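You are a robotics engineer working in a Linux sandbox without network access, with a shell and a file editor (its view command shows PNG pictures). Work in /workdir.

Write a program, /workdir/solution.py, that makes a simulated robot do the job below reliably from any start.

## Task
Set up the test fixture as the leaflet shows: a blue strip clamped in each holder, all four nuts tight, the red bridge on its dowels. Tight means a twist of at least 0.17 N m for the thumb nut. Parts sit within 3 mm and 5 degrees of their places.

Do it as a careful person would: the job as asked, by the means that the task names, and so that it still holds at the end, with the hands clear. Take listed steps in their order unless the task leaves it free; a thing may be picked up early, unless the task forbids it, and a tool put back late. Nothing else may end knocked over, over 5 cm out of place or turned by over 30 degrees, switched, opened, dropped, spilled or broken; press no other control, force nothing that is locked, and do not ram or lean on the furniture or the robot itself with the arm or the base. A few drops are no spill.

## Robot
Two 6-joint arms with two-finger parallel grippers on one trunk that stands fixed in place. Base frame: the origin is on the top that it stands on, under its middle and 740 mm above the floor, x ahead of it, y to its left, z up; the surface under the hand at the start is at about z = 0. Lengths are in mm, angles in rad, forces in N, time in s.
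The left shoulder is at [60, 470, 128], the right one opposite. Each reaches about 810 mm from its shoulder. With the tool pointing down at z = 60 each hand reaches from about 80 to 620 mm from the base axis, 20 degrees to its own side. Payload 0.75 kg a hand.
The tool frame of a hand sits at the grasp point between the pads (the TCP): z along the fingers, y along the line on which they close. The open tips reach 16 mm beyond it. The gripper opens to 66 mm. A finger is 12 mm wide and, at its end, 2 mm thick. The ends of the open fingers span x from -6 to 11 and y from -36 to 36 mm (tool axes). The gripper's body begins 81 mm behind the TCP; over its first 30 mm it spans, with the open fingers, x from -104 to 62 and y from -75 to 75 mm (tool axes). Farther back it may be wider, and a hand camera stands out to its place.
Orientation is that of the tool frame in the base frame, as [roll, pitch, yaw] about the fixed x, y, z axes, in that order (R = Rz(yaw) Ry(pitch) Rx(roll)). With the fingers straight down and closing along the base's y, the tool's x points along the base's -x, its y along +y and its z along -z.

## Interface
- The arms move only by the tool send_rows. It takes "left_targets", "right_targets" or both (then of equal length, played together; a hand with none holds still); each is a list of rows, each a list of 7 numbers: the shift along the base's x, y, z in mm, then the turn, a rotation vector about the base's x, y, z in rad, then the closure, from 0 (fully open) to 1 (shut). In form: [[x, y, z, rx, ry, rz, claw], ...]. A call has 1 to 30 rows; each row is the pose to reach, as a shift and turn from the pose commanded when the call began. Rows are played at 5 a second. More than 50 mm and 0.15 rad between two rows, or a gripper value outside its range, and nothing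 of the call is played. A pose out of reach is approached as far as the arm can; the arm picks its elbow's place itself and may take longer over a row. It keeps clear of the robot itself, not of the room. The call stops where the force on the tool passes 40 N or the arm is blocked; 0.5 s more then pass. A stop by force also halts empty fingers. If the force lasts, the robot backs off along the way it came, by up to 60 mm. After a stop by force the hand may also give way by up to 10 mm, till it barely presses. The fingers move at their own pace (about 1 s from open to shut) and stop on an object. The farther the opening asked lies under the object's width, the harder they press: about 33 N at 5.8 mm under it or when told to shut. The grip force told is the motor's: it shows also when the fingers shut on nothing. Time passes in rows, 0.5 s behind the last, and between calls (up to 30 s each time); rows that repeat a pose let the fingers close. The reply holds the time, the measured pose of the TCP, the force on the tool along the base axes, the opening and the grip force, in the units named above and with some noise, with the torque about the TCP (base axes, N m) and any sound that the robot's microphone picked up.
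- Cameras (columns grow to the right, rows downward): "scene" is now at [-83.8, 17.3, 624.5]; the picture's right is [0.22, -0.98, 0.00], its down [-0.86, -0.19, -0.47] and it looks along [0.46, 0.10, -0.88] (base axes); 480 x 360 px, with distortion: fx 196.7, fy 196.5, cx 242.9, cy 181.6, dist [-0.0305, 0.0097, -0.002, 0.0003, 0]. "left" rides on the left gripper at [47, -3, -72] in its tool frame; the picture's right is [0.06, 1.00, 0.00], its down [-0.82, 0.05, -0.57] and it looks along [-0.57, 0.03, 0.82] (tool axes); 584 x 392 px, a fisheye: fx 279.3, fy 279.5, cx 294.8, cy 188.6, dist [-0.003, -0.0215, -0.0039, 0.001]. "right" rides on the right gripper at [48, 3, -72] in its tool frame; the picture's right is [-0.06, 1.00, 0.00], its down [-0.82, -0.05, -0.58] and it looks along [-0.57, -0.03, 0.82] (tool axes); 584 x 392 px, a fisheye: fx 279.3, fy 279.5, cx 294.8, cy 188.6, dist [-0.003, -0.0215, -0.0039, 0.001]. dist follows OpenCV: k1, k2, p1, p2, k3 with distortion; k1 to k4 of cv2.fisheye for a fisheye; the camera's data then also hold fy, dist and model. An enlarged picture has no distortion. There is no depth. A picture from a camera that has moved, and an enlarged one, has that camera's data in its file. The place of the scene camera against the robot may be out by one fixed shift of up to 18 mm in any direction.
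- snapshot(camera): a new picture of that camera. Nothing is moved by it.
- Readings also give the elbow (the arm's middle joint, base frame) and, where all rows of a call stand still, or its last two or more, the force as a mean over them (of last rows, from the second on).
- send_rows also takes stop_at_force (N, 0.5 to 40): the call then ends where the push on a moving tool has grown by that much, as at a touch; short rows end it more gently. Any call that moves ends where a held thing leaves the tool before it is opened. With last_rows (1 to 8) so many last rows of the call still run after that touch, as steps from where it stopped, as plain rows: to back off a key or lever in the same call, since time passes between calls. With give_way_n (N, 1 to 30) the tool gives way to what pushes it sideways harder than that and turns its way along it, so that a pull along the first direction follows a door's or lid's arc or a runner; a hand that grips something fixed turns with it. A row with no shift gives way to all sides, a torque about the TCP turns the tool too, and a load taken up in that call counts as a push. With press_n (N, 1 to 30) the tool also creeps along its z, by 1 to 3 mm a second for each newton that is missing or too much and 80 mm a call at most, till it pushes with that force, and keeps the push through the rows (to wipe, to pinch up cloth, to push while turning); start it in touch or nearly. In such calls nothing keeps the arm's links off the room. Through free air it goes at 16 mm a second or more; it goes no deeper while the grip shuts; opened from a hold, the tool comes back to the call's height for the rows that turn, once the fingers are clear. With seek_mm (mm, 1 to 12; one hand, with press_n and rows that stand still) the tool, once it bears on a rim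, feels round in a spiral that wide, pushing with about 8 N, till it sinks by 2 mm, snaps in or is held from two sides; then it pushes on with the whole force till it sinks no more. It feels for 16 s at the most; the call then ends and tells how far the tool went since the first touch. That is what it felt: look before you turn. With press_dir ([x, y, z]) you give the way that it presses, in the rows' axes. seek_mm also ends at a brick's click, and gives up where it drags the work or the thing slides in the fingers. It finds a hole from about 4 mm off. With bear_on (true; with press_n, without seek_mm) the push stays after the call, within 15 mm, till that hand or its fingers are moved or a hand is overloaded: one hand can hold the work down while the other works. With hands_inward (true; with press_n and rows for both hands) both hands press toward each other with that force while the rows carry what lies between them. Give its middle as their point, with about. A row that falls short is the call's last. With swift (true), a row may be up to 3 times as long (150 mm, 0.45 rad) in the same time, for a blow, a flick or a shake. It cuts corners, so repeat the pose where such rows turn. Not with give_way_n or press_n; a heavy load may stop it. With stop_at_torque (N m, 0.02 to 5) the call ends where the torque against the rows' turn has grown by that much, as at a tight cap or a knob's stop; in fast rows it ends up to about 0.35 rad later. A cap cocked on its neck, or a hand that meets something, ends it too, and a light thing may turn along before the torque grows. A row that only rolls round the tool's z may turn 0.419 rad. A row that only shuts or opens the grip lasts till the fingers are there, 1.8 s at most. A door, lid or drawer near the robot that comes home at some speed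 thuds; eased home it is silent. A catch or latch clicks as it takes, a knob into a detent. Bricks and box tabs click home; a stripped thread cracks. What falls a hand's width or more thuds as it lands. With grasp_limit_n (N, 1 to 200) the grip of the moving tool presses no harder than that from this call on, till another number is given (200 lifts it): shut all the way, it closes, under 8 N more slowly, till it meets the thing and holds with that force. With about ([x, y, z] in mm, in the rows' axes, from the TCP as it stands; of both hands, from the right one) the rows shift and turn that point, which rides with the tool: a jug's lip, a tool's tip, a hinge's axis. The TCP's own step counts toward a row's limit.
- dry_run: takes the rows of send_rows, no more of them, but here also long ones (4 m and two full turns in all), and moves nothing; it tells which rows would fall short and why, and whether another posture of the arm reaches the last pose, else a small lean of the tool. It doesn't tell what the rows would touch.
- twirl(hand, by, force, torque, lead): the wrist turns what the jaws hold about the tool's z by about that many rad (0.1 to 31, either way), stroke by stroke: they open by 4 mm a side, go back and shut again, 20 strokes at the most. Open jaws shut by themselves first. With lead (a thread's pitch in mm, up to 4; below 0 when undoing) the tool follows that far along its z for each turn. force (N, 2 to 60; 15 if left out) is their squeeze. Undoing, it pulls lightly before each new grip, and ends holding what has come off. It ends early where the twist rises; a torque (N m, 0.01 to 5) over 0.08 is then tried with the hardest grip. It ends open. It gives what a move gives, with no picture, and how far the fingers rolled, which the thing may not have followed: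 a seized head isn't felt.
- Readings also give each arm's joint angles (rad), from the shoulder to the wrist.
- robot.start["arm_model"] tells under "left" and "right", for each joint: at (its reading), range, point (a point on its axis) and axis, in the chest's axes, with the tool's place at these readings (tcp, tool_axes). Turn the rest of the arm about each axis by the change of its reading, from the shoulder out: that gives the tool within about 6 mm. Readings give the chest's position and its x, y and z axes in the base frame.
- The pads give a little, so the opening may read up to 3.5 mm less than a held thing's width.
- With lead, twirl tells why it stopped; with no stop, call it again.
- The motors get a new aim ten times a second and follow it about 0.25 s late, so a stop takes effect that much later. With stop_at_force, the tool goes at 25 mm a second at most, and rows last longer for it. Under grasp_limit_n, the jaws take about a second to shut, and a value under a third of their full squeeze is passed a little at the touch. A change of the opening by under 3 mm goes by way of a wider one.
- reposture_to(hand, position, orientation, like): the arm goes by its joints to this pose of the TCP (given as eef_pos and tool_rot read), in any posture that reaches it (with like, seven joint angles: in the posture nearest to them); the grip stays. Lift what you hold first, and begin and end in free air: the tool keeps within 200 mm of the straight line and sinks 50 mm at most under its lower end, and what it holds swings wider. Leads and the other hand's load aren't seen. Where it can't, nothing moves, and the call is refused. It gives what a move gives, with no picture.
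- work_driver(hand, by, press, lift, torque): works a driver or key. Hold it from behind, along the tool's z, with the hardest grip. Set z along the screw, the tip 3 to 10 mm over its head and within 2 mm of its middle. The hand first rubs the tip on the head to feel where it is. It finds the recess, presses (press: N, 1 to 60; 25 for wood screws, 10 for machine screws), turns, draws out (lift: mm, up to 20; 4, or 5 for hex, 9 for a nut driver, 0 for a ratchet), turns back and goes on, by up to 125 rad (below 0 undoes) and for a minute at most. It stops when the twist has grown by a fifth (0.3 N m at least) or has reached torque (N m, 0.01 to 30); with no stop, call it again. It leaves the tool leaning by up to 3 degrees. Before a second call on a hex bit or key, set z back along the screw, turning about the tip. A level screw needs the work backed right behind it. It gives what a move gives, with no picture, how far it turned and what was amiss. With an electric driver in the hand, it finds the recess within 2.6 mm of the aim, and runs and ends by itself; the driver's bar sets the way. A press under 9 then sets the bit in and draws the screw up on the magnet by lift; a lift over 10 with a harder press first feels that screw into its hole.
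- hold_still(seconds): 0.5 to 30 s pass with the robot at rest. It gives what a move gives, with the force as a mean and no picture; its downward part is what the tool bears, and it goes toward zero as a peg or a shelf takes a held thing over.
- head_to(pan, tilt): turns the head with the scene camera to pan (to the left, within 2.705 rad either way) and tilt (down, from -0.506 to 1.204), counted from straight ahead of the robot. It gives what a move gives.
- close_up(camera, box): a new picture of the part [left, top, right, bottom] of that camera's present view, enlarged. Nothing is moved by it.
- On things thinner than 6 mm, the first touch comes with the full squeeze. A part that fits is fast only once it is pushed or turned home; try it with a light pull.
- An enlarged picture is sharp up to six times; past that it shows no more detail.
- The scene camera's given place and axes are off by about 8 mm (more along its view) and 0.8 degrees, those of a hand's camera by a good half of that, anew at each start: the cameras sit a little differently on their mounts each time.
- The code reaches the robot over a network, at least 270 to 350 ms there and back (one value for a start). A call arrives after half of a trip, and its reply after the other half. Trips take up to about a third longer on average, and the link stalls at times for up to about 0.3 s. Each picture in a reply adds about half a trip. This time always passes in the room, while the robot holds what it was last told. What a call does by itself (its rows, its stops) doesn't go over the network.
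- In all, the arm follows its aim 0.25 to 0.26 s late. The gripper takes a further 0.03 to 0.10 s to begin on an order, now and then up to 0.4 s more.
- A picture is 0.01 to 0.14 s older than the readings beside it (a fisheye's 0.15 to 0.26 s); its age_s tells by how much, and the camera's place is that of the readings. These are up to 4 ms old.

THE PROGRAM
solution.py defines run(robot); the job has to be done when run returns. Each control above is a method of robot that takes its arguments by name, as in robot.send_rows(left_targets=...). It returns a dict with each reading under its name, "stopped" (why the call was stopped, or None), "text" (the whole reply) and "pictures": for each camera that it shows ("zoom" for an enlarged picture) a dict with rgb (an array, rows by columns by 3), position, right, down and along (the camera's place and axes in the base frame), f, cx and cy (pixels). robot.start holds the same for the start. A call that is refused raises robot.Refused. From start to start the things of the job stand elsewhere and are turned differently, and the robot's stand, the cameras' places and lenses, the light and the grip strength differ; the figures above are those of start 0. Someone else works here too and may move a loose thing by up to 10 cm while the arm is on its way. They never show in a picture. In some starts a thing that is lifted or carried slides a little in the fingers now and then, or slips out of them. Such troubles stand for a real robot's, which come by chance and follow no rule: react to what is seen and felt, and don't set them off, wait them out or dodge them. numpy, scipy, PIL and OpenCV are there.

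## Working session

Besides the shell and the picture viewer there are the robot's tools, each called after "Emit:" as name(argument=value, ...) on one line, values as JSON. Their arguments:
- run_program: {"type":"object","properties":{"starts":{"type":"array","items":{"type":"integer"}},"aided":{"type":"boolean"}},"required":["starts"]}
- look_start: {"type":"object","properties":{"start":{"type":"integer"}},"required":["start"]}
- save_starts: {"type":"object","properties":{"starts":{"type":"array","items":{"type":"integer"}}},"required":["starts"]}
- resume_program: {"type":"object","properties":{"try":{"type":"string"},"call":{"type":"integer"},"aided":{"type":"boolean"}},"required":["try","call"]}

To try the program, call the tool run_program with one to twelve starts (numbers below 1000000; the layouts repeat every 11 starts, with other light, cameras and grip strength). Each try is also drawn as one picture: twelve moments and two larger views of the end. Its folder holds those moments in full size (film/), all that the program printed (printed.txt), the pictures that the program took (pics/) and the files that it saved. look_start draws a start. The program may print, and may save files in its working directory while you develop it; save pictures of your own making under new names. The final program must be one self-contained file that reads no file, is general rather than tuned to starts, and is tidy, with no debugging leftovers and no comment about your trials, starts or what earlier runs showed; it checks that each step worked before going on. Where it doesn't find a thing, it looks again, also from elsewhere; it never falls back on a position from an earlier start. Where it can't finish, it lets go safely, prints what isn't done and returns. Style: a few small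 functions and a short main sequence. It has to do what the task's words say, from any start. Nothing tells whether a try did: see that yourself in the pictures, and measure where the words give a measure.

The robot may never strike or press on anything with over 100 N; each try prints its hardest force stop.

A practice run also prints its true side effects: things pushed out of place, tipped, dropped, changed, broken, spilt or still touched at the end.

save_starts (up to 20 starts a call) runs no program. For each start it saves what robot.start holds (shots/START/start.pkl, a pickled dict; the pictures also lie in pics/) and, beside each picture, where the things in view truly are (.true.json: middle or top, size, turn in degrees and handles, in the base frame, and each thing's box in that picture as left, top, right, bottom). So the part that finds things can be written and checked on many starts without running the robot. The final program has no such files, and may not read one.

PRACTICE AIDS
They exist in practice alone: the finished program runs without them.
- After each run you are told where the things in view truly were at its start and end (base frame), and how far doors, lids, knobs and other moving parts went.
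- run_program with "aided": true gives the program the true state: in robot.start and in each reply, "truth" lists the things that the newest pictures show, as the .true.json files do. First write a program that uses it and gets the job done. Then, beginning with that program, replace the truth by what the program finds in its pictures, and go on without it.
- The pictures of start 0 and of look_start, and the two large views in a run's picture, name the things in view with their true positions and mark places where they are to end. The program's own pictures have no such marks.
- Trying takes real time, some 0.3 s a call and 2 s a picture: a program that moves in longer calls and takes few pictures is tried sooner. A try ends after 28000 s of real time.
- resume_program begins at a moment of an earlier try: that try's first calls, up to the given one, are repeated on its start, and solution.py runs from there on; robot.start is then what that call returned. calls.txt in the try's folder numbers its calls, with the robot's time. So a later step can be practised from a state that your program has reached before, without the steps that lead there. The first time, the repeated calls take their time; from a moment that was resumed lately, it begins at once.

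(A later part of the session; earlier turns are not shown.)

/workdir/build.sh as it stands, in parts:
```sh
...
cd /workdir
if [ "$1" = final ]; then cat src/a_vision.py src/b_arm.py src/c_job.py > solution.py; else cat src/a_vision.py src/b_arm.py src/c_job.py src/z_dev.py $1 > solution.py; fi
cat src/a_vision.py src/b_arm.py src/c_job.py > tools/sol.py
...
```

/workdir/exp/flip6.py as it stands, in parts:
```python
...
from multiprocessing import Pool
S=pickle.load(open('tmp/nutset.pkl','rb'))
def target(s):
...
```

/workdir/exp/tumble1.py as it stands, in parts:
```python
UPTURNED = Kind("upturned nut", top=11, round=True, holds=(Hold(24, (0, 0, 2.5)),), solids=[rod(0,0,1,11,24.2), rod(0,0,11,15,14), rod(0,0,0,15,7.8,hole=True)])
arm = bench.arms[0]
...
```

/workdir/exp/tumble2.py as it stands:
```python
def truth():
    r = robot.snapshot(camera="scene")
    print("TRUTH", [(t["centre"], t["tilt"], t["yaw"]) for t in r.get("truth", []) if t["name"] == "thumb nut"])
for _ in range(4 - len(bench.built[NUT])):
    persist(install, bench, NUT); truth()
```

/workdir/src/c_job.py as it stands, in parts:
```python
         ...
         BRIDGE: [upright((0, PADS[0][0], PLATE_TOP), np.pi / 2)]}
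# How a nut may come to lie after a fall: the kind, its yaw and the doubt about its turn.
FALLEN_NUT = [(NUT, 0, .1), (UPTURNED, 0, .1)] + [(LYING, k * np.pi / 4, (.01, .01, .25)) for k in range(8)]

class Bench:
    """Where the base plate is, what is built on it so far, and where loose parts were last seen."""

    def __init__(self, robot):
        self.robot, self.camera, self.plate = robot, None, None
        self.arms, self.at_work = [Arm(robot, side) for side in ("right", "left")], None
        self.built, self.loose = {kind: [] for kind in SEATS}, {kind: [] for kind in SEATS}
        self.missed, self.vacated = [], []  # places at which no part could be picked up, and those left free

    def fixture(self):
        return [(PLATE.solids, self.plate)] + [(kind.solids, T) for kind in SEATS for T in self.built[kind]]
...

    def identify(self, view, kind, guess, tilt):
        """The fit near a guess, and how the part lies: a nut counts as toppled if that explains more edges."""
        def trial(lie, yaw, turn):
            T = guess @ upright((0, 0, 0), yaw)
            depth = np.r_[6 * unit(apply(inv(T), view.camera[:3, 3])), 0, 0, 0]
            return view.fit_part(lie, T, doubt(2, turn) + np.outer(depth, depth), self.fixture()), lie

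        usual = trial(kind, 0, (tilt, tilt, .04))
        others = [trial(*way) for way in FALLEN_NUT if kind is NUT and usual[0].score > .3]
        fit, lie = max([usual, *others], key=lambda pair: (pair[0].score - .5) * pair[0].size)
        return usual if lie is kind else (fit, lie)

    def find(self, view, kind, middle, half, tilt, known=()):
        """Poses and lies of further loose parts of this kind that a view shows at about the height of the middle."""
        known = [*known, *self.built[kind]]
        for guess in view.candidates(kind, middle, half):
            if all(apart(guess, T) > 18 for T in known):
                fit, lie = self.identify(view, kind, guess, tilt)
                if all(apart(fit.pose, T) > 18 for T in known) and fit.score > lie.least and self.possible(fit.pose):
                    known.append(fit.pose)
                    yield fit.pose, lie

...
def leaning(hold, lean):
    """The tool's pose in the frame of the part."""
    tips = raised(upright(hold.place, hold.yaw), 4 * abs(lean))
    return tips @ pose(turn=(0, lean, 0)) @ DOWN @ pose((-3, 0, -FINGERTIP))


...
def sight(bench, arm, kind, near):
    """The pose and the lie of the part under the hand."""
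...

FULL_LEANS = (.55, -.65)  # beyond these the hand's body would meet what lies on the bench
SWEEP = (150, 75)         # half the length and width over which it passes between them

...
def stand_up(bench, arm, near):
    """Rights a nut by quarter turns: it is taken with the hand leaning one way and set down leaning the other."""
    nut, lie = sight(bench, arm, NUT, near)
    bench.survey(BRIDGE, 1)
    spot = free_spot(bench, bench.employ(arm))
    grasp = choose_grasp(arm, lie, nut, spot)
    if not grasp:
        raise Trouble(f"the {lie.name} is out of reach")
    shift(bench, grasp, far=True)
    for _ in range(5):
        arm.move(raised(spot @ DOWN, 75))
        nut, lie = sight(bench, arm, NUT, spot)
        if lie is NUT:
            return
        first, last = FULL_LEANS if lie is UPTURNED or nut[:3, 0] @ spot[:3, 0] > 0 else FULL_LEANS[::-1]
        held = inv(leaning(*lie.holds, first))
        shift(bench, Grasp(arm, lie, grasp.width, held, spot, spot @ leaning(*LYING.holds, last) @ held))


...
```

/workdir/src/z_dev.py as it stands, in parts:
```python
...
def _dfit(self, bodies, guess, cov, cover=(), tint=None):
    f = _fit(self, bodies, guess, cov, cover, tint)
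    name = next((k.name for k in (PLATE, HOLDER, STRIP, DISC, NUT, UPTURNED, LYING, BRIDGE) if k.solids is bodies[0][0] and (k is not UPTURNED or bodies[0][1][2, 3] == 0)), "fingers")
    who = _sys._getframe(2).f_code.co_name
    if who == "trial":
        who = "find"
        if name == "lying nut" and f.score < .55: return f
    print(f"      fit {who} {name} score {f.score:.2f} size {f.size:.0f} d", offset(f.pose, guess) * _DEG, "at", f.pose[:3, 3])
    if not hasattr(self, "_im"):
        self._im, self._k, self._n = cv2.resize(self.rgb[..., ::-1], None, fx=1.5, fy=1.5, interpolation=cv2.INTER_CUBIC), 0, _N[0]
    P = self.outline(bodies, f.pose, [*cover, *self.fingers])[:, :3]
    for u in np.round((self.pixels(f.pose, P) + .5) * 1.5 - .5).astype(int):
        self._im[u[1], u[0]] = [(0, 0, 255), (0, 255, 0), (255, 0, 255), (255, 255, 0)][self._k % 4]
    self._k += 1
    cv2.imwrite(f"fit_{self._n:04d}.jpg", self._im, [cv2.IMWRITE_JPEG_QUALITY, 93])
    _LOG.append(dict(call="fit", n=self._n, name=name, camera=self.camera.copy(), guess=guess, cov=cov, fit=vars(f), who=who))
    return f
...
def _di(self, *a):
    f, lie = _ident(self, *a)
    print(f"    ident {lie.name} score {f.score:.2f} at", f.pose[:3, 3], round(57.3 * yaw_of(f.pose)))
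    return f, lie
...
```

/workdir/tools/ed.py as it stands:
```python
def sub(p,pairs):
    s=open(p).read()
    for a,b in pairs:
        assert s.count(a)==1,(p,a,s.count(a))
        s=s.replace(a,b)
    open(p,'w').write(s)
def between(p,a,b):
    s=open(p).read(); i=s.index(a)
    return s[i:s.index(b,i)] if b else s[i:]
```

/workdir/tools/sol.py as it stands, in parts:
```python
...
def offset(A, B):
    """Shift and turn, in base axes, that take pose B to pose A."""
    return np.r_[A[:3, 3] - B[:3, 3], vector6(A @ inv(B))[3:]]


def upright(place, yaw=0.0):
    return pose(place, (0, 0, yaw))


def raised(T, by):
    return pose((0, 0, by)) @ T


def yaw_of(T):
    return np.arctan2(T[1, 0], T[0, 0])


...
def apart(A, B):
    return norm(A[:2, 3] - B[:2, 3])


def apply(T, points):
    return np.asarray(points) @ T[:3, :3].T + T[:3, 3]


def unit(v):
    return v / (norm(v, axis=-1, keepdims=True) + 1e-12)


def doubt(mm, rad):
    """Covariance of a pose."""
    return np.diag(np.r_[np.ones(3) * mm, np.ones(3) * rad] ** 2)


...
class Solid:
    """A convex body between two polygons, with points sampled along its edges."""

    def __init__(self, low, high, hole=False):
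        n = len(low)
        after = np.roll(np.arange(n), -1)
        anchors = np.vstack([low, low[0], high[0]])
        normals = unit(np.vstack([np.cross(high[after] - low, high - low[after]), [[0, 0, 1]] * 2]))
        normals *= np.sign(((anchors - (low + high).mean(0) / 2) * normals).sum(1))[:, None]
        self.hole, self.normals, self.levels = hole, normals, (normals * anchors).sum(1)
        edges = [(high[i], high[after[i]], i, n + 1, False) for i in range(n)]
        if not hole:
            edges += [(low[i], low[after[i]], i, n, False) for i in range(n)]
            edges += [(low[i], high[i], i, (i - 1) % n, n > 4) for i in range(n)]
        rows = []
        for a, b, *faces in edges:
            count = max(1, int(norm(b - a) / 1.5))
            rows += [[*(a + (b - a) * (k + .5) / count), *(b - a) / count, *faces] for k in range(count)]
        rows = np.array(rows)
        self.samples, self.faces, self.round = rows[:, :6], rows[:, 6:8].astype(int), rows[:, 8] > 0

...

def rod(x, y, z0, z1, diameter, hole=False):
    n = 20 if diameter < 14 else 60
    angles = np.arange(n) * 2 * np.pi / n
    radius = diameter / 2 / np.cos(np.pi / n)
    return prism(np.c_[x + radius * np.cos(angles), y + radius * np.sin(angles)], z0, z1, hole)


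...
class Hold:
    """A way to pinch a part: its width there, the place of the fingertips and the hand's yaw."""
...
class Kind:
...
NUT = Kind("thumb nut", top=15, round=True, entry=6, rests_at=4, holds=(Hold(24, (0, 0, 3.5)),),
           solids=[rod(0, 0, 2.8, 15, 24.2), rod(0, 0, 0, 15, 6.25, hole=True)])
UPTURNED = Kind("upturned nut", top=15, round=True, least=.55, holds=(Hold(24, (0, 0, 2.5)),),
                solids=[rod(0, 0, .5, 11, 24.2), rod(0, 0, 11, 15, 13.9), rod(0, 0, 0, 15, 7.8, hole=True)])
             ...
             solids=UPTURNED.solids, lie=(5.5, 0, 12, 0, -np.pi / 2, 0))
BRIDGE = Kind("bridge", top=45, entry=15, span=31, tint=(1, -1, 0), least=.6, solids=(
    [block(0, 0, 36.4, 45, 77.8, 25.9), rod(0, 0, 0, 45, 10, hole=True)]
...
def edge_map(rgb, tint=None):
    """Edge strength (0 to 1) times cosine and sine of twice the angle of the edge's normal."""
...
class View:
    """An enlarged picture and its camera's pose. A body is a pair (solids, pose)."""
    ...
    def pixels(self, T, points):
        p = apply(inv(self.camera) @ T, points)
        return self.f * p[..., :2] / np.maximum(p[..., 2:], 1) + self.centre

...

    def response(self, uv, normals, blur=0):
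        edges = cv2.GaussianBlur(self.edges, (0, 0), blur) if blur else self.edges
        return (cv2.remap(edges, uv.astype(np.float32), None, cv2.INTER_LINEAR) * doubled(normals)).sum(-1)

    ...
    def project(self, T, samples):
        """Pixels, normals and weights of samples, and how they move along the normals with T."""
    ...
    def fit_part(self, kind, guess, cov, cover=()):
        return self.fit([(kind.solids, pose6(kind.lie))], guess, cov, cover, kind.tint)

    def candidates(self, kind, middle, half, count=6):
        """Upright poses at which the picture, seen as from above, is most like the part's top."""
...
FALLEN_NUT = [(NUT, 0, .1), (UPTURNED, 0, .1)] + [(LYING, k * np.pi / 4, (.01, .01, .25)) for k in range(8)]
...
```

View /workdir/tmp/n2.png

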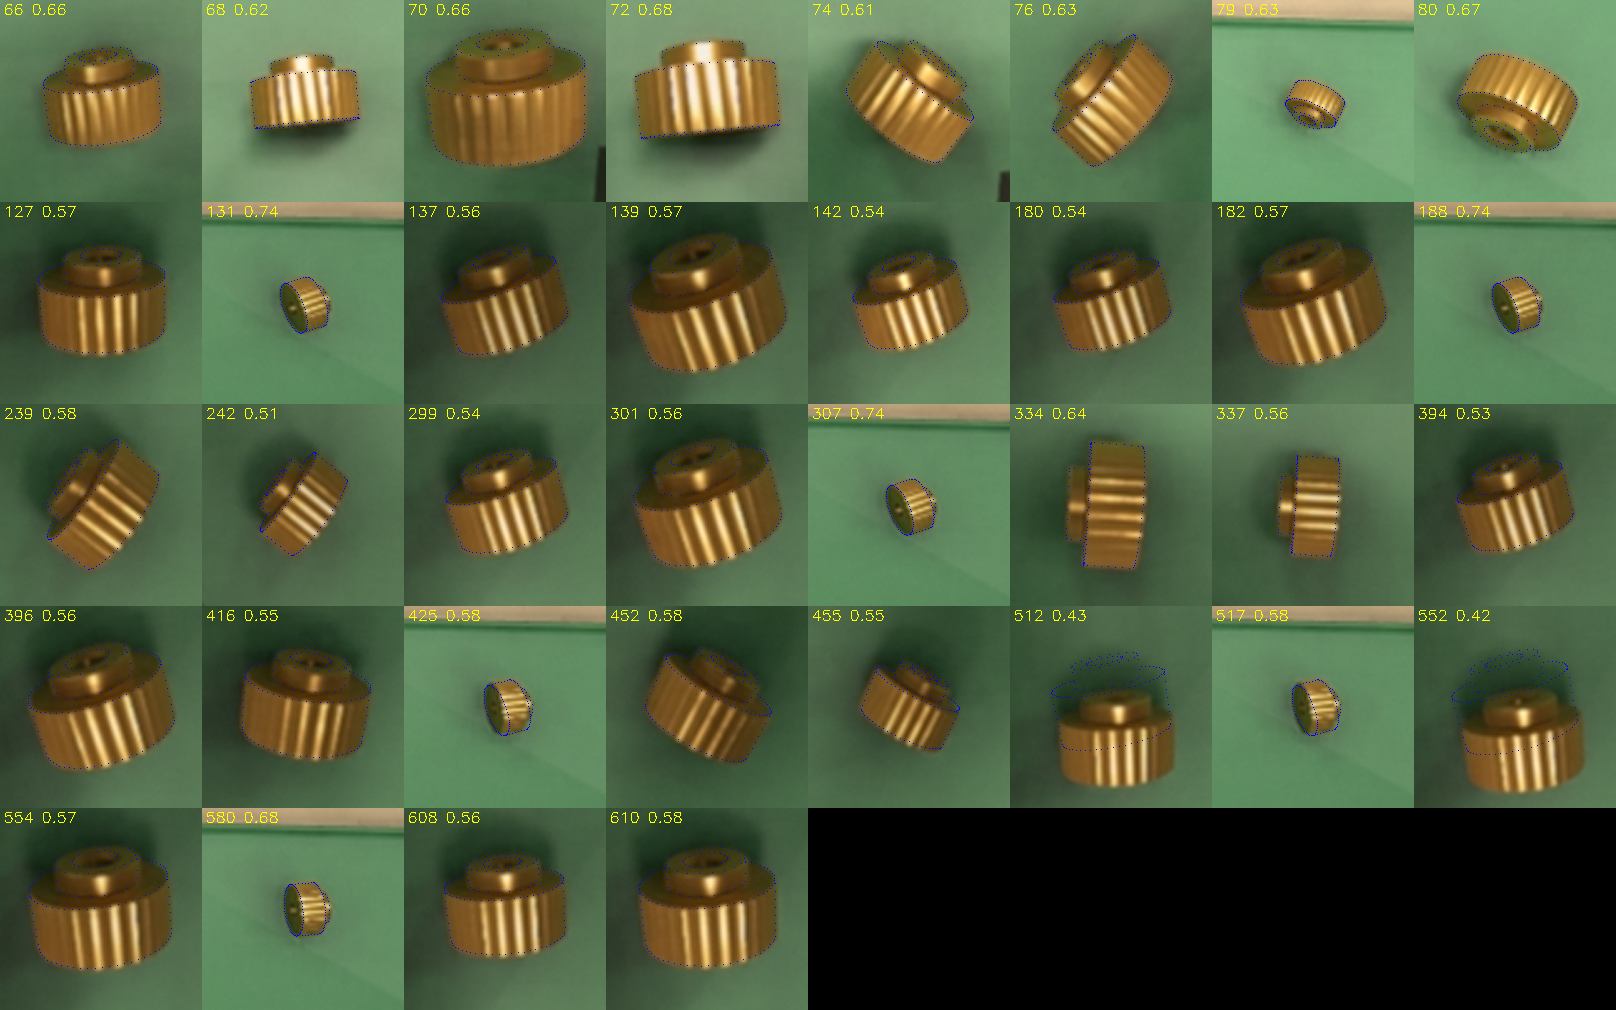

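```bash
cd /workdir && PYTHONPATH=tools python3 - <<'E'
from ed import sub, between
sub('src/a_vision.py',[
('''    """A convex body between two polygons, with points sampled along its edges."""''','''    """A convex body between two polygons, with points sampled along its edges. From 20 sides on it is round."""'''),
('(i - 1) % n, n > 4)','(i - 1) % n, n >= 20)'),
('''def rod(x, y, z0, z1, diameter, hole=False):
    n = 20 if diameter < 14 else 60
''','''def rod(x, y, z0, z1, diameter, hole=False, ridges=0):
    n = ridges or (20 if diameter < 14 else 60)
'''),
(between('src/a_vision.py','UPTURNED = ','BRIDGE = '),'''BOSS = [rod(0, 0, 11, 15, 13.9), rod(0, 0, 0, 15, 7.8, hole=True)]
UPTURNED = Kind("upturned nut", top=15, round=True, least=.55, holds=(Hold(24, (0, 0, 2.5)),),
                solids=[rod(0, 0, .5, 11, 24.2), *BOSS])
LYING = Kind("lying nut", top=24, least=.55, holds=(Hold(24, (0, 0, 7)),),
             solids=[rod(0, 0, 0, 11, 24, ridges=18), *BOSS], lie=(5.5, 0, 12, 0, -np.pi / 2, 0))
''')])
sub('src/z_dev.py',[(' and (k is not UPTURNED or bodies[0][1][2, 3] == 0))',')')])
E
./build.sh; cat > exp/flip8.py <<'E'
import os; os.environ['OMP_NUM_THREADS']='1'; os.environ['OPENBLAS_NUM_THREADS']='1'
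import sys,pickle,time; sys.path.insert(0,'tools')
from sol import *
cv2.setNumThreads(1)
np.set_printoptions(precision=2,suppress=True,linewidth=200)
from multiprocessing import Pool
S=pickle.load(open('tmp/lieset.pkl','rb'))
def f(i):
    s=S[i]; v=View(s['pic']); v.camera=s['camera']; F=[]
    g=min(v.candidates(NUT,s['true'][:3,3],50),key=lambda T:apart(T,s['true']))
    for lie,yaw,turn in [(NUT,0,(.01,.01,.04))]+FALLEN_NUT:
        T=g@upright((0,0,0),yaw); depth=np.r_[6*unit(apply(inv(T),v.camera[:3,3])),0,0,0]
        x=v.fit_part(lie,T,doubt(2,turn)+np.outer(depth,depth)); F.append((x.score,x.size,*offset(x.pose,s['true'])[[0,1,2,5]]))
    return s['n'],s['cam'],np.array(F)
with Pool() as p: R=p.map(f,range(len(S)))
for n,c,F in R:
    m=(F[:,0]-.5)*F[:,1]; k=3+m[3:].argmax()
    print(n,c[0],F[:3,0],F[k],m[:3].max().round(),m[k].round())
E
python3 exp/flip8.py
```

```text
66 r [0.45 0.56 0.47] [  0.58 413.16  -1.87   0.95   4.23   0.01] 14.0 32.0
68 r [0.6  0.61 0.53] [  0.58 356.08   2.17  -3.23 -10.68   3.1 ] 21.0 29.0
70 r [0.46 0.5  0.41] [  0.58 449.06  -1.64   1.16   3.15   0.  ] 0.0 34.0
72 r [0.52 0.52 0.5 ] [  0.62 353.08   0.68  -0.06   0.78   0.01] 5.0 44.0
74 r [0.45 0.57 0.48] [  0.56 437.05  -1.94   0.32   4.91  -0.01] 16.0 25.0
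76 r [0.44 0.51 0.46] [  0.59 434.47  -1.49   1.71   5.07   0.02] 3.0 38.0
79 s [0.56 0.57 0.46] [  0.56 175.49  -0.77   1.29   1.53   3.12] 8.0 10.0
80 s [0.52 0.52 0.45] [  0.59 337.1   -2.34   2.68   5.8    3.13] 6.0 31.0
127 r [0.54 0.62 0.49] [  0.56 428.82  -0.04  -0.34   4.2    0.01] 35.0 26.0
131 s [0.54 0.55 0.48] [  0.58 178.04  -0.26   0.3    0.55  -0.02] 6.0 15.0
137 r [0.54 0.54 0.47] [  0.45 350.59  -0.03  -3.39   8.76   3.03] 12.0 -19.0
139 r [0.51 0.54 0.47] [  0.56 455.95  -0.17  -0.28   3.47   0.  ] 15.0 29.0
142 r [0.56 0.66 0.48] [  0.52 406.02  -0.33  -0.68   5.36  -0.01] 40.0 8.0
180 r [0.55 0.58 0.5 ] [  0.43 344.69  -0.2   -3.32   8.31   2.98] 18.0 -24.0
182 r [0.55 0.57 0.46] [  0.55 444.05  -0.25  -0.42   3.92   0.  ] 21.0 23.0
188 s [0.53 0.54 0.48] [  0.58 178.03  -0.25   0.29   0.53  -0.02] 5.0 14.0
239 r [0.44 0.5  0.42] [  0.57 436.19  -1.21  -0.68   6.98   0.01] 0.0 29.0
242 r [0.55 0.59 0.44] [  0.47 323.92  -1.25  -1.75  10.42   3.11] 17.0 -11.0
299 r [0.54 0.55 0.46] [  0.53 418.     0.23  -0.28   6.15  -0.  ] 13.0 12.0
301 r [0.55 0.55 0.47] [  0.55 446.32   0.21  -0.17   4.3    0.  ] 16.0 22.0
307 s [0.54 0.54 0.48] [  0.58 178.04  -0.24   0.29   0.56  -0.01] 5.0 15.0
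334 r [0.4  0.42 0.38] [  0.56 350.39  -2.28   0.06   8.83   0.  ] -18.0 23.0
337 r [0.48 0.49 0.37] [  0.54 327.11  -2.13  -0.25   9.72   0.01] -2.0 14.0
394 r [0.53 0.64 0.46] [  0.51 367.27   0.12  -1.11   8.17  -3.14] 36.0 3.0
396 r [0.56 0.58 0.47] [  0.55 444.52  -0.01   0.17   4.55  -0.  ] 24.0 21.0
416 r [0.53 0.58 0.47] [  0.54 431.19   1.95   3.23   4.5   -0.21] 22.0 18.0
425 s [0.51 0.52 0.45] [  0.54 177.85   1.06   3.74   0.5   -0.21] 2.0 7.0
452 r [0.5  0.53 0.44] [  0.58 433.59   2.02   3.97   3.3   -0.19] 7.0 33.0
455 r [0.49 0.53 0.44] [  0.56 376.47   2.01   3.81   4.88  -0.21] 6.0 24.0
512 r [0.57 0.56 0.48] [  0.56 410.14   1.4    2.86   6.67  -0.21] 18.0 23.0
517 s [0.51 0.53 0.46] [  0.54 177.84   1.06   3.74   0.47  -0.21] 3.0 7.0
552 r [0.54 0.66 0.5 ] [  0.55 419.1    1.35   2.78   6.27  -0.21] 43.0 22.0
554 r [0.51 0.6  0.46] [  0.57 444.08   1.55   2.66   4.62  -0.21] 31.0 30.0
580 s [0.52 0.53 0.46] [  0.54 178.06  -0.64   0.35   0.99   0.  ] 4.0 6.0
608 r [0.54 0.61 0.5 ] [  0.56 418.91  -0.02  -0.52   6.08  -0.01] 31.0 24.0
610 r [0.54 0.61 0.47] [  0.57 441.42   0.05  -0.26   4.43  -0.01] 34.0 31.0
```

```bash
cd /workdir && PYTHONPATH=tools python3 - <<'E'
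from ed import sub, between
sub('src/a_vision.py',[
(''' From 20 sides on it is round."""''','''"""'''),
('(i - 1) % n, n >= 20)','(i - 1) % n, n > 4)'),
('''def rod(x, y, z0, z1, diameter, hole=False, ridges=0):
    n = ridges or (20 if diameter < 14 else 60)
''','''def rod(x, y, z0, z1, diameter, hole=False):
    n = 20 if diameter < 14 else 60
'''),
('rod(0, 0, 0, 11, 24, ridges=18)','rod(0, 0, 0, 11, 24.8)')])
E
./build.sh; cat > exp/flip9.py <<'E'
import os; os.environ['OMP_NUM_THREADS']='1'; os.environ['OPENBLAS_NUM_THREADS']='1'
import sys,pickle,time; sys.path.insert(0,'tools')
from sol import *
cv2.setNumThreads(1)
np.set_printoptions(precision=2,suppress=True,linewidth=200)
from multiprocessing import Pool
L=pickle.load(open('tmp/lieset.pkl','rb')); S=pickle.load(open('tmp/nutset.pkl','rb'))
def target(s):
    if s['cam']=='scene': return False
    p=apply(inv(s['camera']),s['pose'][:3,3]); u=p[:2]/p[2]*s['pic']['f']+(s['pic']['cx'],s['pic']['cy'])
    return abs(u[0]-295)<70 and 200<u[1]<450 and p[2]<220
S=[s for s in S if target(s) or s['cam']=='scene']
grid=np.array([(x,y,0,1,0,0) for x in range(-4,5,2) for y in np.arange(-8,8,.3)])
def f(s):
    v=View(s['pic']); v.camera=s['camera']; v.edges=edge_map(v.rgb)
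    g=min(v.candidates(NUT,s['true'][:3,3],50),key=lambda T:apart(T,s['true'])) if 'true' in s else s['guess']
    G=[]
    Y=np.arange(0,np.pi,.1)
    for y in Y:
        uv,n,*_=v.project(g@upright((0,0,15),y),grid); G.append(v.response(uv[None],n).mean())
    c=cv2.remap(v.rgb,uv[None].astype(np.float32),None,cv2.INTER_LINEAR)[0].mean(0)
    return max(G),(Y[np.argmax(G)]-yaw_of(s.get('true',g))+np.pi/2)%np.pi-np.pi/2,(c[0]-c[2])/c.sum(),(c[1]-c[2])/c.sum(),s['cam']=='scene'
with Pool() as p: A=np.array(p.map(f,L)); B=np.array(p.map(f,S))
print(A[:,0],A[:,1],A[:,2],A[:,4],sep='\n')
for k in (0,1): print(k,np.percentile(B[B[:,4]==k][:,[0,2,3]],[0,1,50,90,99,100],axis=0).T)
E
python3 exp/flip9.py; python3 - <<'E'
import pickle,numpy as np
R=pickle.load(open('/workdir/tmp/flip6.pkl','rb'))
print(np.sort([F[:3,0].max() for _,_,F in R])[:15].round(2), np.sort([F[3:,0].max() for _,_,F in R])[-10:].round(2))
E
```

```text
[0.19 0.26 0.12 0.37 0.21 0.21 0.19 0.06 0.21 0.06 0.05 0.17 0.18 0.04 0.18 0.06 0.25 0.03 0.11 0.19 0.06 0.32 0.22 0.09 0.18 0.17 0.11 0.21 0.22 0.06 0.11 0.23 0.19 0.08 0.27 0.19]
[ 0.08 -0.02  0.28  0.08  0.18  0.28  1.42  0.08 -0.19 -0.89  1.55  0.11  0.21  0.71  0.21 -0.89 -0.19  0.61  1.45 -0.09 -0.89 -0.09  0.01  1.45 -0.09  0.01  1.21  0.01 -0.19 -0.39  1.21 -0.19 -0.09
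  1.53 -0.07  0.13]
[0.32 0.18 0.35 0.2  0.3  0.29 0.29 0.3  0.33 0.26 0.29 0.31 0.25 0.27 0.29 0.26 0.31 0.25 0.28 0.31 0.26 0.28 0.25 0.28 0.3  0.34 0.24 0.34 0.32 0.27 0.24 0.27 0.32 0.25 0.29 0.31]
[0. 0. 0. 0. 0. 0. 1. 1. 0. 1. 0. 0. 0. 0. 0. 1. 0. 0. 0. 0. 1. 0. 0. 0. 0. 0. 1. 0. 0. 0. 1. 0. 0. 1. 0. 0.]
0 [[0.03 0.04 0.1  0.16 0.24 0.29]
 [0.05 0.13 0.3  0.36 0.41 0.43]
 [0.03 0.1  0.19 0.21 0.24 0.25]]
1 [[ 0.01  0.01  0.03  0.25  0.49  0.53]
 [-0.02  0.01  0.32  0.35  0.37  0.37]
 [-0.02 -0.01  0.2   0.21  0.21  0.22]]
[0.66 0.66 0.7  0.71 0.72 0.72 0.73 0.73 0.73 0.74 0.74 0.74 0.74 0.75
 0.75] [0.61 0.61 0.62 0.62 0.62 0.62 0.62 0.68 0.68 0.7 ]
```

```bash
cd /workdir && PYTHONPATH=tools python3 - <<'E'
from ed import sub, between
sub('src/a_vision.py',[
('least=.55, holds=(Hold(24, (0, 0, 7)),),','least=.45, holds=(Hold(24, (0, 0, 4)),),'),
('round=True, least=.55, holds=(Hold(24, (0, 0, 2.5)),),','round=True, holds=(Hold(24, (0, 0, 2.5)),),'),
('''    def response(self, uv''','''    def brassy(self, T):
        uv = self.pixels(T, [[(x, y, 12) for x in range(-6, 7) for y in range(-6, 7)]])
        r, g, b = cv2.remap(self.rgb, uv.astype(np.float32), None, cv2.INTER_LINEAR).mean((0, 1))
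        return min(r, g) - b > .06 * (r + g + b)

    def response(self, uv''')])
sub('src/c_job.py',[
(between('src/c_job.py','# How a nut may','\n\nclass Bench'),''),
(between('src/c_job.py','    def identify(','    def find('),'''    def identify(self, view, kind, guess, tilt):
        """The fit near a guess and how the part lies, since a nut may have toppled."""
        def trial(lie, turn, yaw=0):
            T = guess @ upright((0, 0, 0), yaw)
            depth = np.r_[6 * unit(apply(inv(T), view.camera[:3, 3])), 0, 0, 0]
            return view.fit_part(lie, T, doubt(2, turn) + np.outer(depth, depth), self.fixture()), lie

        def best(*trials):
            return max(trials, key=lambda pair: (pair[0].score - .45) * pair[0].size)

        usual = trial(kind, (tilt, tilt, .04))
        if kind is not NUT or not view.brassy(guess):
            return usual
        fit, lie = best(usual, trial(NUT, .1), trial(UPTURNED, .1))
        if fit.score < .69:  # it shows no clean circle
            fit, lie = best(*(trial(LYING, (.01, .01, .15), yaw) for yaw in np.arange(12) * np.pi / 6))
        return usual if lie is NUT or fit.score < lie.least else (fit, lie)

'''),
('FULL_LEANS = (.55, -.65)  #','FULL_LEANS = (.6, -.8)  #'),
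('SWEEP = (150, 75)         #','SWEEP = (150, 75)       #'),
('''    nut, lie = sight(bench, arm, NUT, near)
''','''    nut, lie = sight(bench, arm, NUT, near)
    if lie is NUT:
        return
'''),
('spot @ leaning(*LYING.holds, last) @ held','raised(spot, 4) @ leaning(*LYING.holds, last) @ held'),
])
sub('src/z_dev.py',[('''    print(f"    ident''','''    if f.score > .4: print(f"    ident'''),('f.score < .55: return f','f.score < .45: return f')])
E
./build.sh; cat > exp/flip8.py <<'E'
import os; os.environ['OMP_NUM_THREADS']='1'; os.environ['OPENBLAS_NUM_THREADS']='1'
import sys,pickle,time; sys.path.insert(0,'tools')
from sol import *
cv2.setNumThreads(1)
np.set_printoptions(precision=1,suppress=True,linewidth=200)
from multiprocessing import Pool
S=pickle.load(open('tmp/lieset.pkl','rb'))
class B(Bench):
    def __init__(s): pass
    def fixture(s): return []
def f(s):
    v=View(s['pic']); v.camera=s['camera']
    g=min(v.candidates(NUT,s['true'][:3,3],50),key=lambda T:apart(T,s['true']))
    x,lie=B().identify(v,NUT,g,.01)
    return f"{s['n']}{s['cam'][0]} {lie.name[0]} {x.score:.2f} {offset(x.pose,s['true'])[[0,1,2,5]]}"
with Pool() as p: print(' | '.join(p.map(f,S)))
R=pickle.load(open('/workdir/tmp/flip6.pkl','rb'))
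print([(r,n) for r,n,F in R if F[:3,0].max()<.71])
E
python3 exp/flip8.py; python3 tools/resume.py 019_start31 630 exp/tumble2.py
```

```text
66r l 0.67 [-1.   0.4 -0.1  0. ] | 68r l 0.56 [ 3.3 -2.2  0.2  3.1] | 70r l 0.67 [-0.9  0.7  0.5  0. ] | 72r l 0.68 [0.8 0.2 0.1 0. ] | 74r l 0.62 [-1.2  0.5  2.  -0. ] | 76r l 0.64 [-1.3  0.8  1.2  0. ] | 79s l 0.78 [-0.2  0.7 -0.3 -3.1] | 80s l 0.77 [-0.5  0.3 -1.1 -3.1] | 127r l 0.58 [-0.2  0.8  0.5  0. ] | 131s l 0.73 [ 0.3 -0.2 -1.  -0.1] | 137r l 0.50 [  1.6  -5.9 -14.9   0. ] | 139r l 0.57 [-0.2  1.1  0.1  0. ] | 142r l 0.54 [-0.4  0.9  0.1  0. ] | 180r l 0.49 [-5.2 -6.5  4.5  1.7] | 182r l 0.57 [-0.2  0.8  0.4  0. ] | 188s l 0.72 [ 0.3 -0.2 -1.  -0.1] | 239r l 0.59 [-0.3  0.4  1.9  0. ] | 242r t 0.55 [-0.2 -5.1  4.3 -1.8] | 299r l 0.51 [  2.1  -4.6 -15.4   0. ] | 301r l 0.56 [0.2 1.1 0.7 0. ] | 307s l 0.73 [ 0.3 -0.2 -1.  -0. ] | 334r l 0.65 [-0.7  0.6  3.2  0. ] | 337r l 0.57 [-1.1  0.1  4.7  0. ] | 394r l 0.48 [ 4.9 -4.6  8.9 -1.8] | 396r l 0.56 [0.  1.4 1.  0. ] | 416r l 0.57 [ 1.7  4.3  1.1 -0.2] | 425s l 0.68 [ 1.5  3.2 -1.  -0.2] | 452r l 0.60 [ 1.6  4.5  0.7 -0.2] | 455r l 0.60 [ 1.5  4.4  1.5 -0.2] | 512r l 0.47 [-3.7 -0.5  1.1  1.5] | 517s l 0.68 [ 1.5  3.2 -1.  -0.2] | 552r l 0.55 [ 1.4  4.2  1.  -0.2] | 554r l 0.58 [ 1.6  4.1  0.5 -0.2] | 580s l 0.67 [-0.1 -0.2 -0.6 -0. ] | 608r l 0.56 [ 0.1  0.8  1.  -0. ] | 610r l 0.59 [ 0.1  1.2  0.4 -0. ]
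[('014_start30', 607), ('014_start30', 609), ('014_start30', 628), ('018_start59', 560)]
[array([  2., 311.,  -2.]), array([  66., -235.,    5.]), array([  60., -296.,    4.]), array([  53., -356.,    4.])]
```

Emit:
resume_program(try="019_start31", call=630, aided=true)

```text
start 31: the program ran to its end; ended at 1975 s after 758 calls; force stops 0; side effects: none; picture: runs/023_start31/film.png
truly, at the start (base frame, mm): strip holder middle [15.0, 227.0, 11.0], turned -105.0 degrees; test strip middle [174.0, 298.0, 21.0], turned -97.0 degrees; clamp disc middle [78.0, -170.0, 9.0], turned -97.0 degrees; clamp disc middle [71.0, -230.0, 9.0], turned -97.0 degrees; strip holder middle [9.0, 316.0, 11.0], turned -93.0 degrees; test strip middle [168.0, 248.0, 21.0], turned -97.0 degrees; clamp disc middle [64.0, -289.0, 9.0], turned -97.0 degrees; clamp disc middle [57.0, -349.0, 9.0], turned -97.0 degrees; shadow bridge middle [167.0, -151.0, 23.0], turned -81.0 degrees; thumb nut middle [13.0, -162.0, 12.0], turned -97.0 degrees; thumb nut middle [6.0, -222.0, 12.0], turned -97.0 degrees; thumb nut middle [-1.0, -282.0, 12.0], turned -97.0 degrees; thumb nut middle [-9.0, -341.0, 12.0], turned -97.0 degrees; strip carton middle [540.0, 560.0, 23.0], turned -83.0 degrees; leaflet middle [430.0, 155.0, 133.0], turned -95.0 degrees; strip rest middle [171.0, 273.0, 10.0], turned -97.0 degrees
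truly, at the end (base frame, mm): strip holder middle [130.0, -8.0, 55.0], turned -90.0 degrees; test strip middle [130.0, 103.0, 40.0], turned -90.0 degrees; clamp disc middle [180.0, 103.0, 46.0], turned -107.0 degrees; clamp disc middle [80.0, 103.0, 46.0], turned -97.0 degrees; strip holder middle [130.0, 103.0, 33.0], turned -90.0 degrees; test strip middle [130.0, -8.0, 62.0], turned 90.0 degrees; clamp disc middle [180.0, -9.0, 68.0], turned -112.0 degrees; clamp disc middle [80.0, -9.0, 68.0], turned -107.0 degrees; shadow bridge middle [167.0, -151.0, 23.0], turned -81.0 degrees; thumb nut middle [180.0, 102.0, 64.0], turned -120.0 degrees; thumb nut middle [80.0, 102.0, 64.0], turned -108.0 degrees; thumb nut middle [68.0, -229.0, 17.0], turned 13.0 degrees; thumb nut middle [180.0, -8.0, 86.0], turned -143.0 degrees; strip rest middle [171.0, 272.0, 10.0], turned -97.0 degrees; clamp tray middle [36.0, -252.0, 5.0], turned -97.0 degrees; leaflet middle [430.0, 155.0, 133.0], turned -95.0 degrees
```

```bash
cd /workdir; grep "=====\|TROUBLE\|TRUTH\|ident.*nut\|> lower\|END\|Error" runs/023_start31/printed.txt | cut -c1-170 | head -80
```

```text
===== #0 t0 install thumb nut
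    ident thumb nut score 0.85 at [ -12.51 -348.73    4.03] 0
    ident lying nut score 0.60 at [ -45.73 -308.44    5.5 ] 94
    ident thumb nut score 0.96 at [ -13.99 -347.57    6.51] 0
    ident upturned nut score 0.82 at [ -47.39 -307.7     7.8 ] 0
TROUBLE #9 a thumb nut has toppled
    ident upturned nut score 0.81 at [ -47.59 -308.31    7.91] 0
    ident upturned nut score 0.83 at [ -47.6  -307.73    8.07] 1
    ident thumb nut score 0.93 at [ -14.25 -347.81    6.1 ] 0
    ident upturned nut score 0.72 at [ -47.57 -306.54    7.33] 0
  > lower 8 calls [ 0.15 -1.9  -1.15 -0.74 -0.03  0.1 ]
    ident upturned nut score 0.73 at [  67.27 -240.18    8.42] 0
    ident thumb nut score 0.94 at [  65.11 -238.71    2.75] 0
TROUBLE #82 a thumb nut has toppled
===== #84 t1096 install thumb nut
    ident thumb nut score 0.86 at [  66.36 -239.46    3.17] 0
    ident thumb nut score 0.84 at [ -12.49 -348.9     3.98] 0
    ident upturned nut score 0.89 at [  66.43 -238.17    4.48] 0
TROUBLE #93 a thumb nut has toppled
    ident upturned nut score 0.85 at [  66.6  -238.84    6.03] 0
    ident upturned nut score 0.89 at [  66.46 -238.26    5.08] 0
    ident upturned nut score 0.86 at [  66.29 -240.11    6.48] 1
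  > lower 8 calls [ 0.02 -1.53  0.77 -0.52 -0.17  0.04]
    ident upturned nut score 0.74 at [  67.43 -236.79    8.68] 0
    ident upturned nut score 0.79 at [  64.59 -235.62    6.17] 0
    ident thumb nut score 0.94 at [  64.8  -235.57    1.44] 0
TROUBLE #170 a thumb nut has toppled
===== #172 t1197 install thumb nut
    ident thumb nut score 0.86 at [  66.17 -236.06    3.13] 0
    ident thumb nut score 0.85 at [ -12.5  -348.88    3.97] 0
    ident thumb nut score 0.85 at [ -14.42 -347.98    6.05] 0
    ident thumb nut score 0.79 at [ -14.35 -347.14    5.89] 0
  > lower 4 calls [ 0.56  0.07 -0.2  -0.28 -1.08  0.05]
TRUTH [([180.0, 102.0, 64.0], 0, -120.0), ([80.0, 102.0, 64.0], 0, -108.0), ([71.0, -230.0, 12.0], 180, -77.0), ([180.0, -8.0, 86.0], 0, -143.0)]
===== #221 t1261 install thumb nut
    ident upturned nut score 0.85 at [  67.71 -234.54    4.66] 0
TROUBLE #227 a thumb nut has toppled
    ident upturned nut score 0.85 at [  67.18 -235.31    5.25] 0
    ident upturned nut score 0.89 at [  66.65 -234.52    5.22] 0
    ident upturned nut score 0.86 at [  66.78 -236.47    6.82] 0
  > lower 6 calls [-0.85 -3.35  5.24 -0.79 -0.04  0.06]
    ident upturned nut score 0.73 at [  66.77 -239.58    9.55] 0
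    ident upturned nut score 0.81 at [  64.3  -237.85    6.42] 0
    ident thumb nut score 0.93 at [  64.22 -237.93    2.2 ] 0
TROUBLE #320 a thumb nut has toppled
===== #322 t1359 install thumb nut
    ident thumb nut score 0.87 at [  65.1  -239.02    3.03] 0
    ident lying nut score 0.51 at [355.3  164.55   1.09] 156
    ident thumb nut score 0.48 at [312.03 183.09  45.57] 0
    ident thumb nut score 0.40 at [371.17 225.17   0.37] 0
    ident lying nut score 0.62 at [437.45 272.07  79.23] 178
    ident thumb nut score 0.88 at [180.51  10.67  64.22] 0
    ident thumb nut score 0.42 at [83.49 38.21 66.47] 0
    ident thumb nut score 0.48 at [171.67 -75.86  63.53] 0
TROUBLE #345 the thumb nut is not where it was
===== #347 t1418 install thumb nut
    ident upturned nut score 0.85 at [  65.02 -239.14    6.82] 0
TROUBLE #353 a thumb nut has toppled
    ident upturned nut score 0.86 at [  66.6  -238.97    5.13] 0
    ident upturned nut score 0.90 at [  65.62 -237.4     5.66] 0
    ident upturned nut score 0.87 at [  65.67 -239.37    6.91] 0
  > lower 7 calls [-0.15 -0.06  3.99 -0.26  0.05  0.07]
    ident upturned nut score 0.73 at [  67.12 -236.51    8.97] -1
    ident thumb nut score 0.92 at [  64.69 -234.63    3.53] 0
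TROUBLE #445 a thumb nut has toppled
===== #447 t1512 install thumb nut
    ident thumb nut score 0.87 at [  65.64 -236.06    3.16] 0
    ident lying nut score 0.51 at [355.98 164.66   0.83] 156
    ident thumb nut score 0.47 at [312.19 183.49  45.83] 0
    ident thumb nut score 0.49 at [300.57 176.02  39.54] 0
    ident thumb nut score 0.41 at [358.19 226.92  14.32] 0
    ident lying nut score 0.60 at [437.61 272.25  79.15] 179
    ident lying nut score 0.47 at [175.5  105.25  51.  ] 82
    ident thumb nut score 0.84 at [178.69  12.74  64.38] 0
    ident thumb nut score 0.46 at [170.24 -75.31  64.28] 0
TROUBLE #469 the thumb nut is not where it was
===== #471 t1573 install thumb nut
    ident upturned nut score 0.75 at [  64.16 -234.53    5.91] 0
TROUBLE #477 a thumb nut has toppled
    ident upturned nut score 0.78 at [  65.51 -235.03    8.38] 0
```

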